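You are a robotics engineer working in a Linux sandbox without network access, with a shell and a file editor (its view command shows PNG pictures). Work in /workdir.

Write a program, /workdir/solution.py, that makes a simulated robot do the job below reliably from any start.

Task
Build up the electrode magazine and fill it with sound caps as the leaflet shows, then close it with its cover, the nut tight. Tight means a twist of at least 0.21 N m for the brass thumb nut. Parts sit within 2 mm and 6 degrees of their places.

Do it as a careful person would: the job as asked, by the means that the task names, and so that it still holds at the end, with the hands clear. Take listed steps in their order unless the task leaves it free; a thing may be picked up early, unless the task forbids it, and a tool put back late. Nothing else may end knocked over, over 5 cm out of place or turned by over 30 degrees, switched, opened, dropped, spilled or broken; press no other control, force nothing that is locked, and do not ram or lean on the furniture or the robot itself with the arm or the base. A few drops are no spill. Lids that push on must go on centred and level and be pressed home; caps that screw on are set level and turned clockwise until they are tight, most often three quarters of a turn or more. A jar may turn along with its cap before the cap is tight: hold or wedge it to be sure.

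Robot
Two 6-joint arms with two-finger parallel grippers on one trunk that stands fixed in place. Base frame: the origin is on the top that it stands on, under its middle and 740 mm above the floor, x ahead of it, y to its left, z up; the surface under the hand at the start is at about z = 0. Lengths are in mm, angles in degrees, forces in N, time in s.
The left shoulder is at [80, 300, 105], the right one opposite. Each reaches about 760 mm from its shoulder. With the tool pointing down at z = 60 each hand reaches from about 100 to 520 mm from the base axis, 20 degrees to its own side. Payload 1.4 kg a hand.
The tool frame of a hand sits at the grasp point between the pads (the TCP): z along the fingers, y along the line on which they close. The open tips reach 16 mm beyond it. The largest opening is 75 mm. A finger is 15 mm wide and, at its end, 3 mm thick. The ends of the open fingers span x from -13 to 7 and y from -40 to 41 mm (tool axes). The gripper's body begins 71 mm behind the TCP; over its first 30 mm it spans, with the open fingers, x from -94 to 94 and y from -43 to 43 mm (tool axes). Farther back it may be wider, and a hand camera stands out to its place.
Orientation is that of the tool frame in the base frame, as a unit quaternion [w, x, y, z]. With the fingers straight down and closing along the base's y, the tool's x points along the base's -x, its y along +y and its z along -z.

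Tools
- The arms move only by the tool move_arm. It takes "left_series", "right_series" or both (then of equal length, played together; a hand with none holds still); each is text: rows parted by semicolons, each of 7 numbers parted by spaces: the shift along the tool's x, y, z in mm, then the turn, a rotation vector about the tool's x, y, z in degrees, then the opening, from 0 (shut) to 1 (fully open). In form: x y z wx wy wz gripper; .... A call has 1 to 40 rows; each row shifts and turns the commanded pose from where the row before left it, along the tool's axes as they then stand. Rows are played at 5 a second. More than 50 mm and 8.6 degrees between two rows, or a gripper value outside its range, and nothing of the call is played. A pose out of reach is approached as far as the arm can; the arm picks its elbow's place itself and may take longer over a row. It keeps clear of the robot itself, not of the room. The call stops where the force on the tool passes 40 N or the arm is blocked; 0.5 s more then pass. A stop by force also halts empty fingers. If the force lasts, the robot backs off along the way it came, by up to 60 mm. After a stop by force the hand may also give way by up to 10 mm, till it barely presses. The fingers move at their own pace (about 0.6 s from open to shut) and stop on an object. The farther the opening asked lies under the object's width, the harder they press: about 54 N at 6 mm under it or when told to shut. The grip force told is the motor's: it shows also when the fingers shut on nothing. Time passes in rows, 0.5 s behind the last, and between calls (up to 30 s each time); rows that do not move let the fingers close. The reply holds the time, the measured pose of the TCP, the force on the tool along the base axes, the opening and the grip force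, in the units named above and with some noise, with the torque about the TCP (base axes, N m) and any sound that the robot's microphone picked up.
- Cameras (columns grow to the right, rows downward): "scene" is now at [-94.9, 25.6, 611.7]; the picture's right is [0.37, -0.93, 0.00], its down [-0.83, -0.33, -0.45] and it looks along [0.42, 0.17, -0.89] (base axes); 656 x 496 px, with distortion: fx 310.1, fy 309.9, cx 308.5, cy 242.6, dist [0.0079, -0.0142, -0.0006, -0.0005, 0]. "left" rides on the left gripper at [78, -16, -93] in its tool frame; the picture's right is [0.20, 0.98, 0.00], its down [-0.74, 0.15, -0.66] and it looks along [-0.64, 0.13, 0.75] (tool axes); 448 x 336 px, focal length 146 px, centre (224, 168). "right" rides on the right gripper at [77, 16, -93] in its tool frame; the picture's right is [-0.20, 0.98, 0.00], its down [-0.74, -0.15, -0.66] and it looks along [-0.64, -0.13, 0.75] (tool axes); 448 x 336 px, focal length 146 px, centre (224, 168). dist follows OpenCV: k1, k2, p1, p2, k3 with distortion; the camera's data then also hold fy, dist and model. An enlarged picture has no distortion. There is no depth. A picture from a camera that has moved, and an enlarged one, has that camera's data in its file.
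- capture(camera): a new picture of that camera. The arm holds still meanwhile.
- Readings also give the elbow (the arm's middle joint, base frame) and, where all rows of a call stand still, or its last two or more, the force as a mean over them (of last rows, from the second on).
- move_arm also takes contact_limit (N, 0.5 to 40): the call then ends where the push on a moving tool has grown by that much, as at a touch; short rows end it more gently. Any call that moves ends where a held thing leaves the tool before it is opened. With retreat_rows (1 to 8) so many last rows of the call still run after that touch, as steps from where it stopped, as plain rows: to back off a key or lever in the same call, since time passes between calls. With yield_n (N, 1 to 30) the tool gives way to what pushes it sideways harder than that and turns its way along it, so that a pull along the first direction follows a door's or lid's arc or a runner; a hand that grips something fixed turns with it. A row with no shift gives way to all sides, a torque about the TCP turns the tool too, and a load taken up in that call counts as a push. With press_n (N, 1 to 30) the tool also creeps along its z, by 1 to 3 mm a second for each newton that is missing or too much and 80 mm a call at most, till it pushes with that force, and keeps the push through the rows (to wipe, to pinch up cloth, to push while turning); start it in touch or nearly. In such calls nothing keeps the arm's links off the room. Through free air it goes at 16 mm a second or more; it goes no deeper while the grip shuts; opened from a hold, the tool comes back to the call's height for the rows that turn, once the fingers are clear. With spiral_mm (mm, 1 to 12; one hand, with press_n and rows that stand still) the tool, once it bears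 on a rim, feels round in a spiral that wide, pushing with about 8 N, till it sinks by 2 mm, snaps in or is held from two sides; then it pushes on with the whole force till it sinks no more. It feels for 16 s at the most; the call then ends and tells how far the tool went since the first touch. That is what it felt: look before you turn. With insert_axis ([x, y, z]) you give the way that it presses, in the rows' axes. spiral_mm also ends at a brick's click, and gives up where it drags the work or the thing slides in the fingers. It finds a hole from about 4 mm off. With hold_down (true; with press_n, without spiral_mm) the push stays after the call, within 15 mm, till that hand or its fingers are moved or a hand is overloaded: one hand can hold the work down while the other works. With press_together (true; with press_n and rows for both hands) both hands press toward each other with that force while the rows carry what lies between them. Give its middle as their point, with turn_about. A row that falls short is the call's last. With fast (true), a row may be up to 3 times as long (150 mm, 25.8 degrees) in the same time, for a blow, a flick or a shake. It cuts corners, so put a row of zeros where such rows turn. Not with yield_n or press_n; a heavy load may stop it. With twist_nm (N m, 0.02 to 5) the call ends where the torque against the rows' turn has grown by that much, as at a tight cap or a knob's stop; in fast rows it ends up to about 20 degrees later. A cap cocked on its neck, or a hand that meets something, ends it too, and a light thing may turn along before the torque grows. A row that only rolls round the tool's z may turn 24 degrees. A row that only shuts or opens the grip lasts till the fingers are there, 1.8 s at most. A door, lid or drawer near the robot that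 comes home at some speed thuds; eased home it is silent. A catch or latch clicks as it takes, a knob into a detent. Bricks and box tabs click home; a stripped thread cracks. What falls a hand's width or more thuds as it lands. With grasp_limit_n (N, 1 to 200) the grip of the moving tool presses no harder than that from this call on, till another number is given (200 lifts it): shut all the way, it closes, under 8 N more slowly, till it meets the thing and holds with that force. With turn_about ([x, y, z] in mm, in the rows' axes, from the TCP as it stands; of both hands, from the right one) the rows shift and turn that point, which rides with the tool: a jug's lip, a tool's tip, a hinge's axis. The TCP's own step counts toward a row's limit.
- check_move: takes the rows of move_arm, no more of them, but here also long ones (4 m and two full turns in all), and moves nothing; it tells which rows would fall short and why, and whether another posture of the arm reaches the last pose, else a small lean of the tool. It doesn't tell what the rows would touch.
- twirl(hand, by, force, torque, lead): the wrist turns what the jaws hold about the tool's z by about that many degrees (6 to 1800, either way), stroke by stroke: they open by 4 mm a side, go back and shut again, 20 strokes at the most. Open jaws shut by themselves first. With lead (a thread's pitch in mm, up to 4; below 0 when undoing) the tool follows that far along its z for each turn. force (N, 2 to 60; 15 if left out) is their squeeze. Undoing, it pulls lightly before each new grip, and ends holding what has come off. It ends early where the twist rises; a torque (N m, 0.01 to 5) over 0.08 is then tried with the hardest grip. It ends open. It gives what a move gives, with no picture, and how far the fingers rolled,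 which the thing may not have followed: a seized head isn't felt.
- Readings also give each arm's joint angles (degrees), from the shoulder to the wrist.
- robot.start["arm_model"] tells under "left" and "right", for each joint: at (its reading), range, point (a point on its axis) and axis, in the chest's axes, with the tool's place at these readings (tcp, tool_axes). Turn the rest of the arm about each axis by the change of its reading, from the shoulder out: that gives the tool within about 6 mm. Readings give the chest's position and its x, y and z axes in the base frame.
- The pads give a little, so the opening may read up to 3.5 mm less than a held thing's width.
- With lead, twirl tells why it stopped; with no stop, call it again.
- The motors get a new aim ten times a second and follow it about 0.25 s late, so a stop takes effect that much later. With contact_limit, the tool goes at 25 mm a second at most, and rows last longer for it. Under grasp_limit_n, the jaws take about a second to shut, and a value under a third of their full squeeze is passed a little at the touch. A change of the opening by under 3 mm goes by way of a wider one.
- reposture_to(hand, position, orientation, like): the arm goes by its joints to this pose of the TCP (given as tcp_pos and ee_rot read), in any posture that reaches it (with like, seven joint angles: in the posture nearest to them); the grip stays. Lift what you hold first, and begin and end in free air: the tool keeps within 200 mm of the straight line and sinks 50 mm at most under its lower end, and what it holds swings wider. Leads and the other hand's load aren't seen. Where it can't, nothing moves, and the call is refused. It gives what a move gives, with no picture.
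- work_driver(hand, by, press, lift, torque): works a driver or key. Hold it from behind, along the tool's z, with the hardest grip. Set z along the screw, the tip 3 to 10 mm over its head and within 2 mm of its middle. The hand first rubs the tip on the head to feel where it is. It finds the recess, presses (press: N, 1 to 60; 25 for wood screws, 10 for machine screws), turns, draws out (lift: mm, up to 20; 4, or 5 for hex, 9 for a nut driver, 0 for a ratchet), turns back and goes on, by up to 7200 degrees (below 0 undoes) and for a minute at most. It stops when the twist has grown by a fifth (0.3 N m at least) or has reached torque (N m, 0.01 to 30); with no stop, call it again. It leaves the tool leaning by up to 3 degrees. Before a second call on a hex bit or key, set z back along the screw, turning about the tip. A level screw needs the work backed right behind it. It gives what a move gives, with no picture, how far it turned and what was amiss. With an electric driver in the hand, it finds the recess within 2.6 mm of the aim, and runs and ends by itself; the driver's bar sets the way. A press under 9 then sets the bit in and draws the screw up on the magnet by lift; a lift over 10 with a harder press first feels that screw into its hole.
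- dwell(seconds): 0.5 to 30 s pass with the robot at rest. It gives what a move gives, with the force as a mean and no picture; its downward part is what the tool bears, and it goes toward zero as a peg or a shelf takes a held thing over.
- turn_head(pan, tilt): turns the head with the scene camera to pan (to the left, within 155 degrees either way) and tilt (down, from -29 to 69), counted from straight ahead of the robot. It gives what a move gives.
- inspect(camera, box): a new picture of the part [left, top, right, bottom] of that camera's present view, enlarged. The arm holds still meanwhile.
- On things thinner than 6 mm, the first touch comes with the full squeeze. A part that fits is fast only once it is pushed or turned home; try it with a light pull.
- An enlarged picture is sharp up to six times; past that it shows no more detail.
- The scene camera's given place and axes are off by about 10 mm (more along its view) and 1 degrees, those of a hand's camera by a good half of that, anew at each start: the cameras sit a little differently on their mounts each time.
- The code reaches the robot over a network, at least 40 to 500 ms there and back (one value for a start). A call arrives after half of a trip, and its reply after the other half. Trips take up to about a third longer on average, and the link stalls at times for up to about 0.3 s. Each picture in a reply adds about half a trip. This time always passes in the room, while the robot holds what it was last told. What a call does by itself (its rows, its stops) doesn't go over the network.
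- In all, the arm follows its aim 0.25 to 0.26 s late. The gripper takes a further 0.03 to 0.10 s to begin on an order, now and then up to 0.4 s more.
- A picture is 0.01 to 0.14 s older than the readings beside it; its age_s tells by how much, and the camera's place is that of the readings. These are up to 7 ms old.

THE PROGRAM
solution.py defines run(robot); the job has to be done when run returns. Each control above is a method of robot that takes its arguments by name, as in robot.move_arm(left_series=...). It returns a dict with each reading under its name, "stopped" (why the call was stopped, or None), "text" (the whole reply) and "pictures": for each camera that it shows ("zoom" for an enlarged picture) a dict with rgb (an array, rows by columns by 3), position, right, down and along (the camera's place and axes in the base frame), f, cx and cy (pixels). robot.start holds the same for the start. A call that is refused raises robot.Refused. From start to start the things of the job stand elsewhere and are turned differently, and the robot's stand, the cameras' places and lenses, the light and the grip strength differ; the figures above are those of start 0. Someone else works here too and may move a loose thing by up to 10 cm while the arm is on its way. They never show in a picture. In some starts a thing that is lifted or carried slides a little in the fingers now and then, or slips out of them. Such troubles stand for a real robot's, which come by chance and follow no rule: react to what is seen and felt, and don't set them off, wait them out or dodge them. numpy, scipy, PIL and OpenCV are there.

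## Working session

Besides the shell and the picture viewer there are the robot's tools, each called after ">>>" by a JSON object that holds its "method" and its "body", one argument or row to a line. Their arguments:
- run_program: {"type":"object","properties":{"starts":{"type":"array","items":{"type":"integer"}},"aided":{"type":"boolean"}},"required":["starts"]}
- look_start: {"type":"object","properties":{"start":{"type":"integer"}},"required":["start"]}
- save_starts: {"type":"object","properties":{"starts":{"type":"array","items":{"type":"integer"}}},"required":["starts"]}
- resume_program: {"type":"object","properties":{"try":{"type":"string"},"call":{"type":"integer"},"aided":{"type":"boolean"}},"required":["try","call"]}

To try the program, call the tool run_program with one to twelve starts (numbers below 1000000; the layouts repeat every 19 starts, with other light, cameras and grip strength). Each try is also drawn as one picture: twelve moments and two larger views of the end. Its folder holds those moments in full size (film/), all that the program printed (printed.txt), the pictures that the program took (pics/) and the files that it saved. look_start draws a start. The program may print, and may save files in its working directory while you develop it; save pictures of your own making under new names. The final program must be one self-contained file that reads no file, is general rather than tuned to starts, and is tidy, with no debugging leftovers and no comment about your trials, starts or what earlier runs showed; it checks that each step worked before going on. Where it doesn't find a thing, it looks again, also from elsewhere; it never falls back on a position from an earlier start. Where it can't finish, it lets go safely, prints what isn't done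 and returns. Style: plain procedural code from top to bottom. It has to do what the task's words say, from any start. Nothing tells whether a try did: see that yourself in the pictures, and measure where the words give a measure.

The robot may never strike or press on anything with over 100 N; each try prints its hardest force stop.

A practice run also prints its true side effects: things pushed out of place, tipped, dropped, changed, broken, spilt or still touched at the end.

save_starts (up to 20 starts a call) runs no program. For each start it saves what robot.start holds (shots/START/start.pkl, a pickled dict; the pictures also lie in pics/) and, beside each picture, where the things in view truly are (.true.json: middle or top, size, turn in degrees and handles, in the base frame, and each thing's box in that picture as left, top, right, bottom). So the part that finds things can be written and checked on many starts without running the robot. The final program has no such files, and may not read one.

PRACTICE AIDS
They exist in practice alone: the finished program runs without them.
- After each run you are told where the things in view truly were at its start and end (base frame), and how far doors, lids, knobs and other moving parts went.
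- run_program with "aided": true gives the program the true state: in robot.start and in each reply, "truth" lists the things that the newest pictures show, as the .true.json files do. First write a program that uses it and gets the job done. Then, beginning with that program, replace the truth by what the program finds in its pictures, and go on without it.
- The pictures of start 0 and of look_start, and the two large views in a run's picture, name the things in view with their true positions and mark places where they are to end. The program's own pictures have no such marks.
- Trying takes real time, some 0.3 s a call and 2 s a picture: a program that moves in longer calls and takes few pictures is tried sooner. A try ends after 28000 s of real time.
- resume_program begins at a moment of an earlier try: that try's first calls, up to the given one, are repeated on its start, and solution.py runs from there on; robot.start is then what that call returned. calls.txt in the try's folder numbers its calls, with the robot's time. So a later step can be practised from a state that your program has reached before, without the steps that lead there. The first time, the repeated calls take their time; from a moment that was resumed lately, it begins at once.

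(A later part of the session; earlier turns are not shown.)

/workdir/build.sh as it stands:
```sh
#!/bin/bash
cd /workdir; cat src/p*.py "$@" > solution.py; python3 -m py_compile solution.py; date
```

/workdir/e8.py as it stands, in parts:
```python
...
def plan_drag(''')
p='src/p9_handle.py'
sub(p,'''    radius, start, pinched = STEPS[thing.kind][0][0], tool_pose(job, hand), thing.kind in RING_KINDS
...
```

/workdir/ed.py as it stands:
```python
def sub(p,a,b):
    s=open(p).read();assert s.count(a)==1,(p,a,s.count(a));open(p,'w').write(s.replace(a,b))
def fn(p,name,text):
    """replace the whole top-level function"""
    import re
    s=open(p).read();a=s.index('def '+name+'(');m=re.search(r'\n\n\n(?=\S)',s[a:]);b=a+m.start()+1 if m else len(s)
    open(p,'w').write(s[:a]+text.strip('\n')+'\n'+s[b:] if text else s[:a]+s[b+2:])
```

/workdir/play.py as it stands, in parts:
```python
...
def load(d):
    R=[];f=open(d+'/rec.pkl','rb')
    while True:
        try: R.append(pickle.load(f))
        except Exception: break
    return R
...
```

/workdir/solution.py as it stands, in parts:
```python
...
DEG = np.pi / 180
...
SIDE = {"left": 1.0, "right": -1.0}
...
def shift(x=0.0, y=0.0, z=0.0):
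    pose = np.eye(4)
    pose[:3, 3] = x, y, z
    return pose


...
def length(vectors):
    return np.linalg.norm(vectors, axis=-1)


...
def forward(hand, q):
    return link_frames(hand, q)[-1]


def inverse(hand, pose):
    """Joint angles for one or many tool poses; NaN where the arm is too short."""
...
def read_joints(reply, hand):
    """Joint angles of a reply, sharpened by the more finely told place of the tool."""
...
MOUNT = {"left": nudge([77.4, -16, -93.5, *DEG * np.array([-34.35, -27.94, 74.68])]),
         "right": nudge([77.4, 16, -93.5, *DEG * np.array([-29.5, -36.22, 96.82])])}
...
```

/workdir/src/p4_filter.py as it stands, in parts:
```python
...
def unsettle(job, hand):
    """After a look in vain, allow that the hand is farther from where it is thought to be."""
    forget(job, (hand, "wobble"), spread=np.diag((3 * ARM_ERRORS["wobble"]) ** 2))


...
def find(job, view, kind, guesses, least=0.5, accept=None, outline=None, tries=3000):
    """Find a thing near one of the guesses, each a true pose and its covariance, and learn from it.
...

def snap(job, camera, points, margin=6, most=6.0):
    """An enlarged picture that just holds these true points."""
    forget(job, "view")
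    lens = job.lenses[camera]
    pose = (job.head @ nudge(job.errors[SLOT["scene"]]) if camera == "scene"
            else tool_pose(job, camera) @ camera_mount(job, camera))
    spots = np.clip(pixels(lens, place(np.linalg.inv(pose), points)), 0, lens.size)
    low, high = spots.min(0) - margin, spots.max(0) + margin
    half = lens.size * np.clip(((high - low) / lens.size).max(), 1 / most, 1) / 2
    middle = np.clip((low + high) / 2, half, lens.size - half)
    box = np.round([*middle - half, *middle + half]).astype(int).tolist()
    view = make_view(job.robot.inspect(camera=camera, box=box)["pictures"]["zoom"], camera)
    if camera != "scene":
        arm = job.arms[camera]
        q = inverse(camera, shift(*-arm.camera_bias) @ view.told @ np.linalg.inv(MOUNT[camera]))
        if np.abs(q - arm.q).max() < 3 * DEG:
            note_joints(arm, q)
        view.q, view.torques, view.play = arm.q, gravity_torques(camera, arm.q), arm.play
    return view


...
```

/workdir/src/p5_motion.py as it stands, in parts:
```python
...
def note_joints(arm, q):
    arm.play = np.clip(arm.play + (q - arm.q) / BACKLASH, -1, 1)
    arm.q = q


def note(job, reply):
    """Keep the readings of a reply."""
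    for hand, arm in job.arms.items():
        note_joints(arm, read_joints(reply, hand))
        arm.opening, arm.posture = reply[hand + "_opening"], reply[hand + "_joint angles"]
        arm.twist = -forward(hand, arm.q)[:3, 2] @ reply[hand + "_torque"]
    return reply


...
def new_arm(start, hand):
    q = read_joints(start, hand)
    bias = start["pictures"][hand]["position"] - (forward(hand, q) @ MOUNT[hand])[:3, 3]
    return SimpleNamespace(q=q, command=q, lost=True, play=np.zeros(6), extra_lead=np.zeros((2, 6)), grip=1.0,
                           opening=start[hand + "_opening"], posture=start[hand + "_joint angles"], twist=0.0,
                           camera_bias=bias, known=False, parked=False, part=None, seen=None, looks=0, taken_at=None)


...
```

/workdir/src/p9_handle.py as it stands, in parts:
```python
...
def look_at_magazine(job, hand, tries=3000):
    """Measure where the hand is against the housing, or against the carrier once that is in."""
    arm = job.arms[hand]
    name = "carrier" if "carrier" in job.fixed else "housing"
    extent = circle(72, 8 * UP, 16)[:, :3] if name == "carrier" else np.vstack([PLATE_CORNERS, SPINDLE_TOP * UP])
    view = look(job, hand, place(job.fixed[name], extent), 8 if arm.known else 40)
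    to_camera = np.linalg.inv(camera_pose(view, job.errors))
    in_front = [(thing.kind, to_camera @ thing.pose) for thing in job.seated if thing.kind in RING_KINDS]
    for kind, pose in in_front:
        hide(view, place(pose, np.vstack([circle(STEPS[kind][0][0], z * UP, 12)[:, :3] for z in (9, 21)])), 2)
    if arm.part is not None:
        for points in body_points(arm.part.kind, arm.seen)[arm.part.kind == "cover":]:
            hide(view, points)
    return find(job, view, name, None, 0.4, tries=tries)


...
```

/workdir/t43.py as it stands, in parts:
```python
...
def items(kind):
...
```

```bash
cd /workdir && cat > t107.py <<'E'
import pickle,glob,os
from solution import *
np.set_printoptions(precision=2,suppress=True,linewidth=220)
out=[]
for f in sorted(glob.glob('shots/*/start.pkl'),key=lambda f:int(f.split('/')[1])):
    st=pickle.load(open(f,'rb')); s=f.split('/')[1]; row=[]
    for hand in SIDE:
        q=read_joints(st,hand); T=forward(hand,q); r=st['pictures'][hand]['position']-(T@MOUNT[hand])[:3,3]
        row.append(-(r[2]-0.25)/0.66)
    out.append(f"{s}:{row[0]:.1f},{row[1]:.1f}")
print(' '.join(out))
st=pickle.load(open('shots/109/start.pkl','rb')); q0=read_joints(st,'left'); T0=forward('left',q0); r0=st['pictures']['left']['position']-(T0@MOUNT['left'])[:3,3]
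m=-3.9*MOUNT['left'][:3,1]
rad=np.array([.79,-.61,0]); tan=np.array([.61,.79,0])
for q in ([-28.5,15.7,92.9,72.1,-1.5,-95.6],[-43.4,14.6,95.8,71.9,-4.5,97.8],[-36,15,94,72,0,0]):
    T=forward('left',DEG*np.array(q)); d=T[:3,:3]@m-T0[:3,:3]@m; print(q,d,d@rad,d@tan)
E
python t107.py; grep -n "camera_bias\|\.told" solution.py; grep -n "camera_bias" src/*.py dev/rec.py play.py
```

```text
0:0.3,0.3 1:-0.3,0.1 2:0.1,-0.1 3:0.0,0.1 4:0.0,-0.1 5:-0.3,-0.2 6:0.4,0.5 7:0.6,-0.0 8:-0.0,-0.4 9:0.5,0.1 10:0.3,0.0 11:-0.1,0.1 12:0.2,0.1 13:0.1,0.1 14:-0.1,0.1 15:0.3,0.6 16:0.4,0.1 17:-0.2,-0.2 18:0.3,0.3 100:0.1,0.3 101:0.1,0.1 102:-0.1,0.2 103:0.0,1.6 104:-0.0,0.0 105:-0.1,0.2 106:-0.3,0.2 107:-0.1,0.7 108:0.0,0.3 109:3.9,0.3 110:0.3,0.1 111:0.2,0.1
[-28.5, 15.7, 92.9, 72.1, -1.5, -95.6] [ 2.31 -2.14 -0.09] 3.1289359361132876 -0.2828946672379838
[-43.4, 14.6, 95.8, 71.9, -4.5, 97.8] [4.81 3.14 0.24] 1.8803782145518877 5.417656726173207
[-36, 15, 94, 72, 0, 0] [0.16 1.91 0.04] -1.0391067222502213 1.6013213106968347
511:        pose = view.told @ nudge(errors[SLOT["scene"]] + errors[SLOT["head"]])
607:        q = inverse(camera, shift(*-arm.camera_bias) @ view.told @ np.linalg.inv(MOUNT[camera]))
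803:                           camera_bias=bias, known=False, parked=False, part=None, seen=None, looks=0, taken_at=None)
950:    job.pan, job.head = pan, job.wides[pan].told
1232:    shadows = [robot_shadow(job, wide.told[:3, 3]) for wide in job.wides.values()]
src/p4_filter.py:175:        q = inverse(camera, shift(*-arm.camera_bias) @ view.told @ np.linalg.inv(MOUNT[camera]))
src/p5_motion.py:184:                           camera_bias=bias, known=False, parked=False, part=None, seen=None, looks=0, taken_at=None)
```

View /workdir/runs/039_start111/film.png

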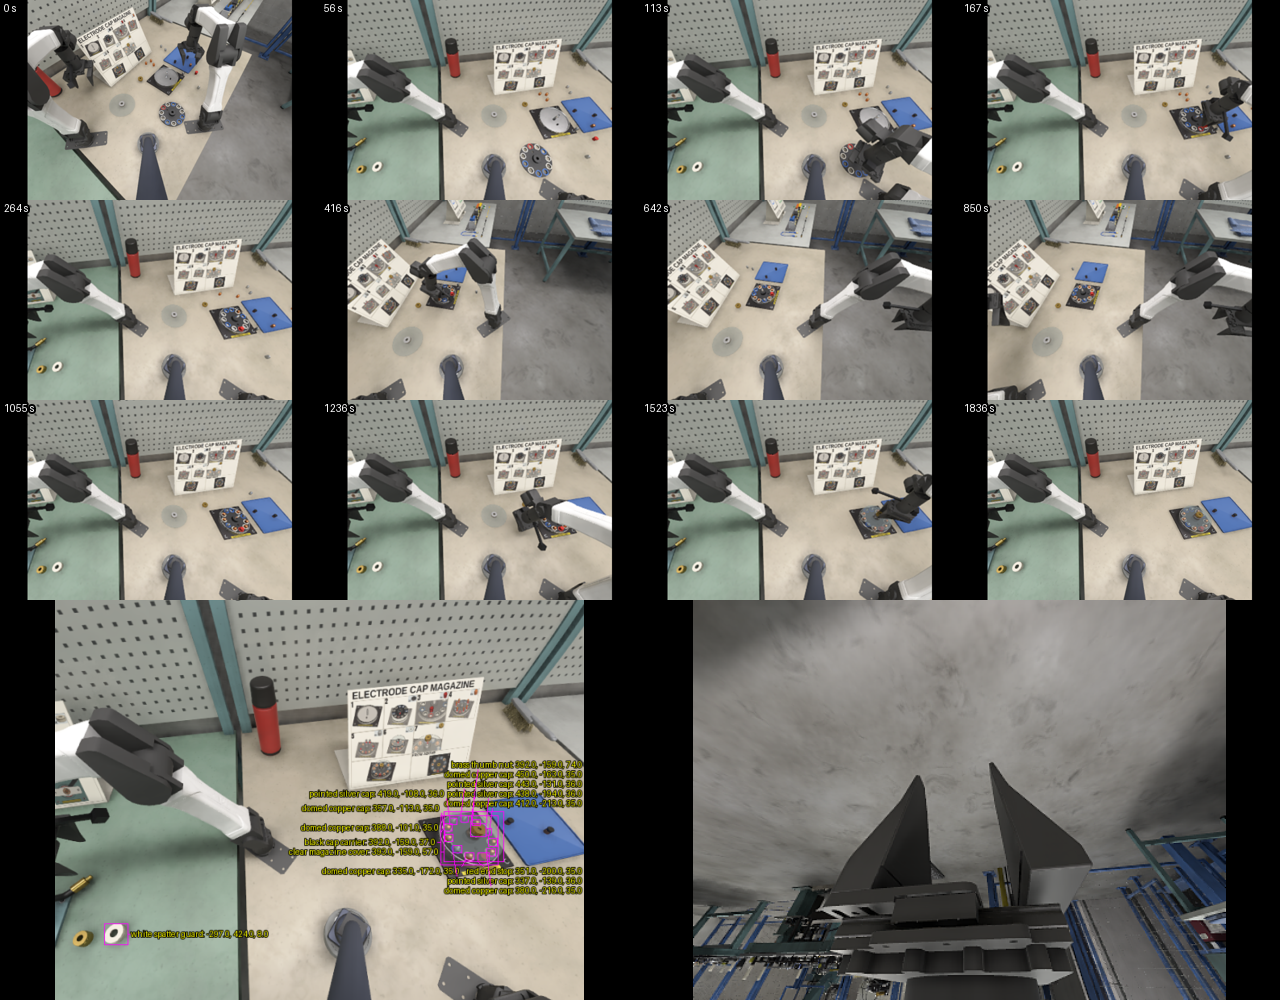

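```bash
cd /workdir && cat > t108.py <<'E'
import sys
m={'move_arm':'m','inspect':'i','check_move':'c','reposture_to':'R','dwell':'d','turn_head':'H','capture':'C'}
for run in sys.argv[1:]:
    L=[l.split() for l in open(f'runs/{run}/calls.txt')]
    s=run
    for l in L:
        n=int(l[0])
        if n%150==1: s+=f'\n[{n:4d} {float(l[1]):5.0f}] '
        s+=m.get(l[3],l[3])
    print(s)
E
python t108.py 039_start100 039_start111; sed -n 1399,1430p solution.py
```

```text
039_start100
[   1     1] RmRmHiiiiiiiiiiHiiiiiiiiiiiHiHiiiiiHiHiiHiiHiiiiHiHiiiHiiHiiHiiicmiicmiccmicmicmicmiRcmimimimimmicmiimimmmmimimiimmiRcmimimimimmicmiimimmiimimmiRcmimi
[ 151   178] mimmmimmicmiimiimmmimmiRcmimimimmmmmimmicmiimimmmmimmmmimmmimmiRcmimimimmmimmicmiimiimmmimmiRcmimimimmmimmicmiimiimmmimmiRcmimimimmmimmicmiimimmimmmim
[ 301   348] micmiiiiiRcmimimimRmRmmmimmRmRmRmimRmmmmmRcmimRmimimmmmmmmmmmmmmmmimmmmmmmmmmmmmmmimRcmimRmRmimimmmmmmmmmmmmmmmimmmmmmmmmmmimRcmimRmimimmmmmmmmmmmmmmm
[ 451   510] immmmmmmmmmmimRcmimiRmRmimmmmmmmmmmmmmmmimmmmmmmmmmmmmmmimmmmmmRcmimiRmimmmmmmmmmmmmmmmimmmmmmmmmmmmmmmimRcmimRmimimmmmmmmmmmmmmmmimmmmmmmmmmmimRcmimi
[ 601   677] RmimmmmmmmmmmmmmRmRmRmRmRmimRmRmRmRmRmRmRmRmRmRmRmRmRmRmimRcmimRmimRmimmmmmmmmmmmmmmmimmmmmmmmmmmmmmmimcmiRmRmimRmimmmmmmmmmmmmmmmimmmmmmmmmmmmmmmimRc
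[ 751   839] mimRmimimmRmRmRmRmRmRmRmRmRmRmRmRmiRmRmRmRmmmimRcmimiRmRmimmmmmmmmmmmmmmmimmmmmmmmmmmmmmmimRmicmimmmmRcmimimimimmicmiimiimmmimmiRcmimimimmmimmicmiimim
[ 901  1011] miimmimmiRcmimimimmmmmmmimmicmiimiimmmimmiRcmimimimmmimmicmiimimmimmimmiRcmimimimmmmimmicmiimimmmmimmimmiRcmimimimmmmimmicmiimimmiimimiimmiRcmimimimmm
[1051  1183] mmmimmmmmimmicmiimimmmmmmmmimmmmiimiimmmmmmmmmmmmiimiimRmimmmmmmmmmmmmiimRmimmmmmmmmmmmmiimRmimmmmmmmmmmmmiimRmimmmmmmmmmmmmiimRmimmmmmmmmmmmmiimRmimm
[1201  1482] mmmmmmmmmmiimRmimmmmmmmmmmmmiimRmimmmmmmmmmmmmiimRmimmmmmmmmmmmmRmimmddmddmddmddmddmddmddmddmddiimmm
039_start111
[   1     1] RmRmHiiiiiiiiiiHiiiiiiiiiiiHiHiiiHiiiiiiiiHiiHiiiiHiHiHiiiHiHiHicmiicmicmicmicmicmiRcmimimimmmimmicmiimimiimimmmmiimmiRcmimimimimmicmiimimmmmmmmmimmmm
[ 151   188] mmmmiimimmiRcmimimimmimmicmiimimmmmmmmmimmmmiimmmimmiRcmidimmiiiiiiiiiiHiiiiiiiiiiHiHiRcmimimimmmmmimmicmiimiimmimmiRcmimimimmimmicmiimimmiimmmimmiRcm
[ 301   360] imimimmmimmicmiimimmiimimmiRcmimimimmmimmicmiimiimimmiRcmimimimmmmmimmmimmRmicmimmmmmmRcmimimimimmicmiimimmmmmmimmimmiRcmimimimmmimmicmiimiimmmimmiRcm
[ 451   534] imimimmmmmimmicmiimimmmmiimmmimmiRcmidimmHiiiiiiiiiiHiiiiiiiiiiHiiiHiHiHiHiiiiiiiiiHiiHiiiiiiiiHiRcmiRcmidiRcmimimimmmmimmicmimmmmmmRcmimimimmmimmicmi
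[ 601   714] imimmmmmmmmimmimmicmiiicmiiiiicmiicmiicmiiiiiiicmicmiiicmicmiimcmiicmicmicmicmicmicmiiiiiicmiiiiiiiiiicmiiiiicmiiiiimRcmimimimmmimmmimcmiiiicmiiiicmii
[ 751   915] cmiiicmiiiiiicmicmicmicmimcmiiiicmiiiiiiiiiiicmiiiiiicmiimRcmimiimmHiiiiiiiiiiHiiiiiiiiiiHiiiiiHiHiiiiiiiHiiHiiHiHiHiHiiiiiiRcmiicmiiiiicmiicmiicmiiii
[ 901  1117] iicmiicmiiicmicmiimcmiiiiicmiiiiiicmiiiiiicmiiiiimRcmimimimmmmmimmicmimmmmmmRcmimimimmmimmicmiimimmmmiimmmimmiRcmimimimmmmmimmicmiimimmmmimmmimmmiimmi
[1051  1314] RcmimimimmmmmimmicmiimimmmmmmiimmmiimmmmmmmmmmmmiimiimRmimmmmmmmmmmmmiimRmimmmmmmmmmmmmmiimRmimmmmmmmmmmmmmmmmiimRmimmmmmmmmmmmmiimRmimmmmmmmmmmmmmiim
[1201  1610] RmimmmmmmmmmmmmiimRmimmmmmmmmmmmmiimRmimmmmmmmmmmmmiimRmimmmmmmmmmmmmiimRmimmmmmmRmimmmddmddmddmddmddiimmmm
def is_pinched(thing):
    """Whether a part is dragged between the fingers, for want of a bore to hook."""
    return thing.kind in RING_KINDS or is_lying(thing.pose)


def plan_drag(job, thing):
    """The hand, tool pose and opening with which to drag a part that is too far to lift.

    The hand is rolled to keep its camera off the top. It pinches a cap, or hooks its shut tips into a bore.
    """
    centre = middle(thing)
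    hand = min(SIDE, key=lambda hand: length(centre - SHOULDER[hand]))
    out, floor = centre - SHOULDER[hand], job.floor[cells(centre)]
    if length(out[:2]) < 450:
        return None
    yaw, tilt, roll = DEG * np.mgrid[-8:9:4, 44:69, -54:55:3].reshape(3, -1)
    tools = tool_turn(heading(out) + yaw, tilt, roll)
    if is_pinched(thing):
        opening = WIDTH[thing.kind] + 22
        point, lowest = (PAD, 4) if is_lying(thing.pose) else (np.array([7, 0, 14]), 6)
        tools = tools_at(tools, point, centre, opening, floor + lowest)
        tools = tools[place(tools, [MOUNT[hand][:3, 3]])[:, 0, 2] > floor + 29]
    else:
        opening, corners = 0, place(tools, [finger_points(FINGER_HULLS[0][1], 0, side) for side in (-1, 1)])
        bore = centre + place(turn(2, heading(out)), [(1, 0, STEPS[thing.kind][-1][1] / 2 - 2)])
        tools[:, :3, 3] = bore - corners.mean(1) + np.outer(np.abs(np.diff(corners[..., 2])) / 2, UP)
    costs = pose_costs(job, hand, shift(*4 * out / length(out)) @ tools, opening, (0, HOVER))
    costs += failure_costs(job, tools) / 10 + 20 * np.abs(tools[:, 2, 1])
    costs += np.abs(heading(tools[:, :3, 2]) - heading(out)) / (16 * DEG)
    return (hand, tools[np.argmin(costs)], opening) if costs.min() < np.inf else None
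```

```bash
cd /workdir && cp -r src src_bak_s16 && cp solution.py solution_039.py && python - <<'E'
from ed import *
sub('src/p4_filter.py','''def snap(job, camera, points, margin=6, most=6.0):''','''def joints_in_picture(hand, arm, told):
    """The joint angles that a hand camera's told pose stands for; they are fresher than the last reply's.

    That pose lies off the replies by a shift in the base frame and one in the tool's, fitted over all pictures.
    """
    tool = forward(hand, arm.reading)
    arm.offsets.append(np.column_stack([np.eye(3), tool[:3, :3], (told - tool @ MOUNT[hand])[:3, 3]]))
    rows, weights = np.array(arm.offsets), np.ones(len(arm.offsets))
    for _ in range(6):
        sums = np.einsum("n,nij,nik->jk", weights, rows, rows)
        shifts = np.linalg.solve(sums[:6, :6] + 0.01 * np.eye(6), sums[:6, 6])
        weights = 1 / (1 + (length(rows @ np.append(shifts, -1)) / 0.4) ** 2)
    return inverse(hand, shift(*-rows[-1, :, :6] @ shifts) @ told @ np.linalg.inv(MOUNT[hand]))


def snap(job, camera, points, margin=6, most=6.0):''')
sub('src/p4_filter.py','''        q = inverse(camera, shift(*-arm.camera_bias) @ view.told @ np.linalg.inv(MOUNT[camera]))
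''','''        q = joints_in_picture(camera, arm, view.told)
''')
sub('src/p5_motion.py','''        note_joints(arm, read_joints(reply, hand))
''','''        arm.reading = read_joints(reply, hand)
        note_joints(arm, arm.reading)
''')
sub('src/p5_motion.py','''    bias = start["pictures"][hand]["position"] - (forward(hand, q) @ MOUNT[hand])[:3, 3]
    return SimpleNamespace(q=q, command=q, lost=True, play=np.zeros(6), extra_lead=np.zeros((2, 6)), grip=1.0,
                           opening=start[hand + "_opening"], posture=start[hand + "_joint angles"], twist=0.0,
                           camera_bias=bias, known=False, parked=False, part=None, seen=None, looks=0, taken_at=None)
''','''    return SimpleNamespace(q=q, reading=q, command=q, lost=True, play=np.zeros(6), extra_lead=np.zeros((2, 6)),
                           grip=1.0, opening=start[hand + "_opening"], posture=start[hand + "_joint angles"], twist=0.0,
                           offsets=[], known=False, parked=False, part=None, seen=None, looks=0, taken_at=None)
''')
sub('src/p9_handle.py','''    return find(job, view, name, None, 0.4, tries=tries)
''','''    fit = find(job, view, name, None, 0.4, tries=tries)
    if fit is None and arm.known:
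        unsettle(job, hand)
        fit = find(job, view, name, None, 0.4, tries=3 * tries)
    return fit
''')
E
./build.sh && python t92.py && diff solution.py solution_039.py; cat > t109.py <<'E'
import pickle
from solution import *
np.set_printoptions(precision=2,suppress=True,linewidth=220)
ALL=pickle.load(open('bias.pkl','rb'))
for extra in (0,3.9):
  print('extra shift',extra)
  for s,D in ALL.items():
    for h in SIDE:
      if len(D[h])<30: continue
      arm=SimpleNamespace(offsets=[]); new=[];old=[]; jq=[]
      ex=shift(0,-extra,0)
      q0,t0=D[h][0][:2]; b=((t0@ex)-forward(h,q0)@MOUNT[h])[:3,3]
      for q,t,*_ in D[h][1:]:
          arm.reading=q; t=t@ex
          qp=joints_in_picture(h,arm,t); new.append(length((forward(h,qp)-forward(h,q))[:3,3])); jq.append(np.abs(qp-q).max()/DEG)
          old.append(length((forward(h,inverse(h,shift(*-b)@t@np.linalg.inv(MOUNT[h])))-forward(h,q))[:3,3]))
      print(s,h,len(new),'old',np.nanpercentile(old,[50,95,100]),'new',np.nanpercentile(new,[50,95,100]),'deg',np.nanpercentile(jq,[50,95,100]),'first',np.array(new[:8]))
E
python t109.py
```

```text
unused top {'run'}
attrs never read set() set()
593,607d592
< def joints_in_picture(hand, arm, told):
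<     """The joint angles that a hand camera's told pose stands for; they are fresher than the last reply's.
< 
<     That pose lies off the replies by a shift in the base frame and one in the tool's, fitted over all pictures.
<     """
<     tool = forward(hand, arm.reading)
<     arm.offsets.append(np.column_stack([np.eye(3), tool[:3, :3], (told - tool @ MOUNT[hand])[:3, 3]]))
<     rows, weights = np.array(arm.offsets), np.ones(len(arm.offsets))
<     for _ in range(6):
<         sums = np.einsum("n,nij,nik->jk", weights, rows, rows)
<         shifts = np.linalg.solve(sums[:6, :6] + 0.01 * np.eye(6), sums[:6, 6])
<         weights = 1 / (1 + (length(rows @ np.append(shifts, -1)) / 0.4) ** 2)
<     return inverse(hand, shift(*-rows[-1, :, :6] @ shifts) @ told @ np.linalg.inv(MOUNT[hand]))
< 
< 
622c607
<         q = joints_in_picture(camera, arm, view.told)
---
>         q = inverse(camera, shift(*-arm.camera_bias) @ view.told @ np.linalg.inv(MOUNT[camera]))
657,658c642
<         arm.reading = read_joints(reply, hand)
<         note_joints(arm, arm.reading)
---
>         note_joints(arm, read_joints(reply, hand))
816,818c800,803
<     return SimpleNamespace(q=q, reading=q, command=q, lost=True, play=np.zeros(6), extra_lead=np.zeros((2, 6)),
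<                            grip=1.0, opening=start[hand + "_opening"], posture=start[hand + "_joint angles"], twist=0.0,
<                            offsets=[], known=False, parked=False, part=None, seen=None, looks=0, taken_at=None)
---
>     bias = start["pictures"][hand]["position"] - (forward(hand, q) @ MOUNT[hand])[:3, 3]
>     return SimpleNamespace(q=q, command=q, lost=True, play=np.zeros(6), extra_lead=np.zeros((2, 6)), grip=1.0,
>                            opening=start[hand + "_opening"], posture=start[hand + "_joint angles"], twist=0.0,
>                            camera_bias=bias, known=False, parked=False, part=None, seen=None, looks=0, taken_at=None)
1536,1540c1521
<     fit = find(job, view, name, None, 0.4, tries=tries)
<     if fit is None and arm.known:
<         unsettle(job, hand)
<         fit = find(job, view, name, None, 0.4, tries=3 * tries)
<     return fit
---
>     return find(job, view, name, None, 0.4, tries=tries)
extra shift 0
start1144 right 248 old [0.37 0.69 5.65] new [0.29 0.6  5.65] deg [0.1  0.23 0.48] first [0.26 0.24 0.47 0.35 0.27 0.43 0.14 0.27]
start1150 left 221 old [0.35 0.61 0.79] new [0.28 0.52 0.77] deg [0.1  0.24 0.44] first [0.15 0.18 0.19 0.47 0.31 0.38 0.17 0.25]
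start1202 right 207 old [0.41 0.65 1.08] new [0.25 0.41 0.99] deg [0.07 0.15 0.27] first [0.16 0.15 0.15 0.16 0.39 0.33 0.33 0.12]
start20 left 34 old [1.54 1.81 2.45] new [0.25 0.49 0.79] deg [0.11 0.3  0.39] first [0.1  0.1  0.21 0.79 0.25 0.21 0.37 0.25]
start20 right 197 old [0.35 0.58 0.67] new [0.25 0.43 0.6 ] deg [0.07 0.13 0.19] first [0.18 0.18 0.19 0.08 0.2  0.6  0.53 0.28]
start22 right 201 old [0.43 0.73 1.99] new [0.23 0.48 1.61] deg [0.07 0.2  0.38] first [0.03 0.04 0.24 0.52 0.27 0.2  0.38 0.21]
start27 right 219 old [0.44 0.67 0.81] new [0.28 0.52 0.68] deg [0.09 0.14 0.18] first [0.08 0.08 0.1  0.08 0.2  0.23 0.09 0.29]
start31 left 231 old [0.41 0.64 2.26] new [0.25 0.47 1.98] deg [0.07 0.19 0.41] first [0.13 0.19 0.4  0.74 0.18 0.1  0.45 0.31]
start34 left 214 old [0.37 0.66 1.26] new [0.25 0.58 1.19] deg [0.06 0.14 0.31] first [0.14 0.2  0.1  0.28 0.14 0.14 0.26 0.05]
start35 right 264 old [0.44 0.72 4.82] new [0.24 0.58 4.56] deg [0.06 0.17 0.6 ] first [0.1  0.1  0.22 0.44 0.3  0.37 0.46 0.15]
start36 left 221 old [0.38 0.65 1.02] new [0.27 0.51 0.99] deg [0.08 0.16 0.87] first [0.09 0.16 0.14 0.25 0.24 0.38 0.42 0.85]
start45 left 67 old [0.46 0.74 0.98] new [0.37 0.58 0.95] deg [0.11 0.22 0.47] first [0.08 0.12 0.22 0.44 0.39 0.3  0.31 0.15]
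start45 right 335 old [0.42 0.66 1.01] new [0.34 0.57 0.89] deg [0.12 0.24 0.94] first [0.28 0.32 0.29 0.15 0.66 0.63 0.23 0.49]
start71 left 210 old [0.29 0.54 1.17] new [0.26 0.51 0.91] deg [0.1  0.21 0.41] first [0.2  0.21 0.18 0.56 0.37 0.06 0.25 0.22]
start71 right 42 old [0.78 1.76 1.95] new [0.27 0.51 0.58] deg [0.09 0.23 0.29] first [0.13 0.18 0.22 0.11 0.34 0.49 0.18 0.33]
extra shift 3.9
start1144 right 248 old [2.43 5.47 6.01] new [0.29 0.6  5.67] deg [0.09 0.23 0.49] first [0.26 0.24 0.44 0.31 0.29 0.44 0.14 0.26]
start1150 left 221 old [1.98 5.31 5.63] new [0.28 0.52 0.77] deg [0.1  0.25 0.44] first [0.15 0.18 0.18 0.46 0.33 0.37 0.17 0.26]
start1202 right 207 old [2.12 5.93 6.58] new [0.25 0.41 1.  ] deg [0.07 0.15 0.27] first [0.17 0.16 0.16 0.17 0.36 0.34 0.33 0.1 ]
start20 left 34 old [4.25 4.75 7.23] new [0.25 0.49 0.71] deg [0.1  0.29 0.38] first [0.12 0.1  0.33 0.71 0.25 0.18 0.35 0.24]
start20 right 197 old [1.89 5.77 6.04] new [0.25 0.43 0.59] deg [0.07 0.13 0.19] first [0.16 0.17 0.17 0.09 0.2  0.59 0.57 0.3 ]
start22 right 201 old [2.13 5.64 5.83] new [0.23 0.48 1.61] deg [0.07 0.2  0.38] first [0.04 0.04 0.22 0.59 0.29 0.17 0.37 0.21]
start27 right 219 old [1.61 5.43 7.2 ] new [0.28 0.51 0.68] deg [0.09 0.14 0.18] first [0.06 0.07 0.1  0.07 0.2  0.22 0.09 0.29]
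start31 left 231 old [2.58 5.8  6.15] new [0.25 0.47 1.98] deg [0.07 0.19 0.41] first [0.12 0.18 0.37 0.8  0.2  0.09 0.46 0.3 ]
start34 left 214 old [2.34 5.84 6.04] new [0.25 0.58 1.19] deg [0.06 0.14 0.31] first [0.12 0.19 0.09 0.31 0.17 0.14 0.26 0.05]
start35 right 264 old [2.87 5.77 6.14] new [0.24 0.58 4.58] deg [0.06 0.18 0.59] first [0.11 0.11 0.2  0.43 0.25 0.35 0.47 0.15]
start36 left 221 old [2.11 5.71 6.09] new [0.27 0.51 1.  ] deg [0.08 0.16 0.87] first [0.08 0.15 0.14 0.3  0.25 0.37 0.42 0.84]
start45 left 67 old [2.94 3.48 4.95] new [0.37 0.58 0.95] deg [0.11 0.22 0.43] first [0.07 0.12 0.18 0.48 0.37 0.28 0.28 0.12]
start45 right 335 old [2.1  5.33 5.85] new [0.34 0.57 0.9 ] deg [0.12 0.24 0.94] first [0.26 0.31 0.31 0.15 0.66 0.65 0.24 0.47]
start71 left 210 old [2.49 5.83 6.09] new [0.26 0.51 0.91] deg [0.1  0.21 0.41] first [0.19 0.2  0.17 0.59 0.39 0.07 0.25 0.22]
start71 right 42 old [3.1  6.52 6.63] new [0.27 0.51 0.58] deg [0.09 0.22 0.29] first [0.12 0.17 0.25 0.14 0.33 0.49 0.16 0.34]
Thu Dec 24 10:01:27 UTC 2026
```

```bash
cd /workdir && cat > t110.py <<'E'
import pickle,sys,cv2,numpy as np
import solution as S
F=open('runs/038_start71/rec.pkl','rb'); rs=[]
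try:
    while len(rs)<175: rs.append(pickle.load(F))
except EOFError: pass
def unpack(r):
    r=dict(r); r['pictures']={k:dict(p,rgb=cv2.imdecode(p['rgb'],1)) for k,p in r['pictures'].items()}; return r
class End(Exception): pass
class Robot:
    Refused=KeyError
    def __init__(s): s.start=unpack(rs[0][2]); s.n=0
    def __getattr__(s,name):
        def call(**k):
            for j in range(s.n+1,min(s.n+12,len(rs))):
                if rs[j][0]==name: s.n=j; return unpack(rs[j][2])
            raise End(f'{name} at {s.n}')
        return call
f=S.look_at_magazine
def g(*a,**k):
    r=f(*a,**k); print('magazine',r and (round(r.support,2),round(r.surprise,1)),end='; '); return r
S.look_at_magazine=g
try: S.run(Robot())
except End as e: print('end',e)
E
timeout 200 python t110.py; grep -c "" solution.py
```

```text
end turn_head at 78
2099
```

```bash
cd /workdir && python - <<'E'
s=open('t110.py').read()
s=s.replace("""            for j in range(s.n+1,min(s.n+12,len(rs))):
                if rs[j][0]==name: s.n=j; return unpack(rs[j][2])
""","""            for j in range(s.n+1,min(s.n+40,len(rs))):
                if rs[j][0]==name and rs[j][1].get('camera')==k.get('camera'): s.n=j; return unpack(rs[j][2])
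""").replace("038_start71","'+sys.argv[1]+'")
open('t110.py','w').write(s)
E
for r in 038_start27 038_start36 038_start1150 038_start34; do timeout 100 python t110.py $r & done; wait
```

```text
magazine (np.float64(0.65), np.float64(1.2)); magazine (np.float64(0.51), np.float64(5.2)); magazine (np.float64(0.61), np.float64(0.9)); magazine (np.float64(0.59), np.float64(1.8)); magazine (np.float64(0.63), np.float64(1.0)); magazine (np.float64(0.67), np.float64(5.2)); magazine (np.float64(0.83), np.float64(2.6)); magazine (np.float64(0.85), np.float64(0.4)); magazine (np.float64(0.81), np.float64(0.6)); magazine (np.float64(0.67), np.float64(0.8)); magazine (np.float64(0.66), np.float64(0.4)); magazine (np.float64(0.63), np.float64(4.0)); magazine None; magazine None; magazine None; magazine None; end reposture_to at 174
end turn_head at 64
magazine (np.float64(0.75), np.float64(2.2)); magazine (np.float64(0.59), np.float64(4.7)); magazine (np.float64(0.7), np.float64(5.2)); magazine (np.float64(0.56), np.float64(2.8)); magazine (np.float64(0.67), np.float64(3.3)); magazine (np.float64(0.71), np.float64(1.4)); magazine (np.float64(0.86), np.float64(2.9)); magazine (np.float64(0.89), np.float64(3.3)); magazine (np.float64(0.89), np.float64(0.2)); magazine (np.float64(0.7), np.float64(3.4)); magazine (np.float64(0.84), np.float64(3.5)); magazine (np.float64(0.85), np.float64(1.1)); magazine (np.float64(0.84), np.float64(0.5)); magazine (np.float64(0.85), np.float64(2.6)); magazine (np.float64(0.85), np.float64(1.8)); magazine (np.float64(0.8), np.float64(0.5)); end inspect at 174
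magazine (np.float64(0.64), np.float64(1.3)); magazine (np.float64(0.49), np.float64(2.9)); magazine (np.float64(0.61), np.float64(2.3)); magazine (np.float64(0.61), np.float64(4.4)); magazine (np.float64(0.64), np.float64(1.0)); magazine (np.float64(0.66), np.float64(1.4)); magazine (np.float64(0.86), np.float64(5.8)); magazine (np.float64(0.87), np.float64(1.9)); magazine (np.float64(0.83), np.float64(3.7)); magazine (np.float64(0.85), np.float64(1.0)); magazine (np.float64(0.67), np.float64(1.5)); magazine (np.float64(0.68), np.float64(4.3)); magazine (np.float64(0.65), np.float64(0.1)); magazine (np.float64(0.65), np.float64(1.6)); magazine (np.float64(0.64), np.float64(2.3)); magazine (np.float64(0.63), np.float64(0.4)); end move_arm at 174
```

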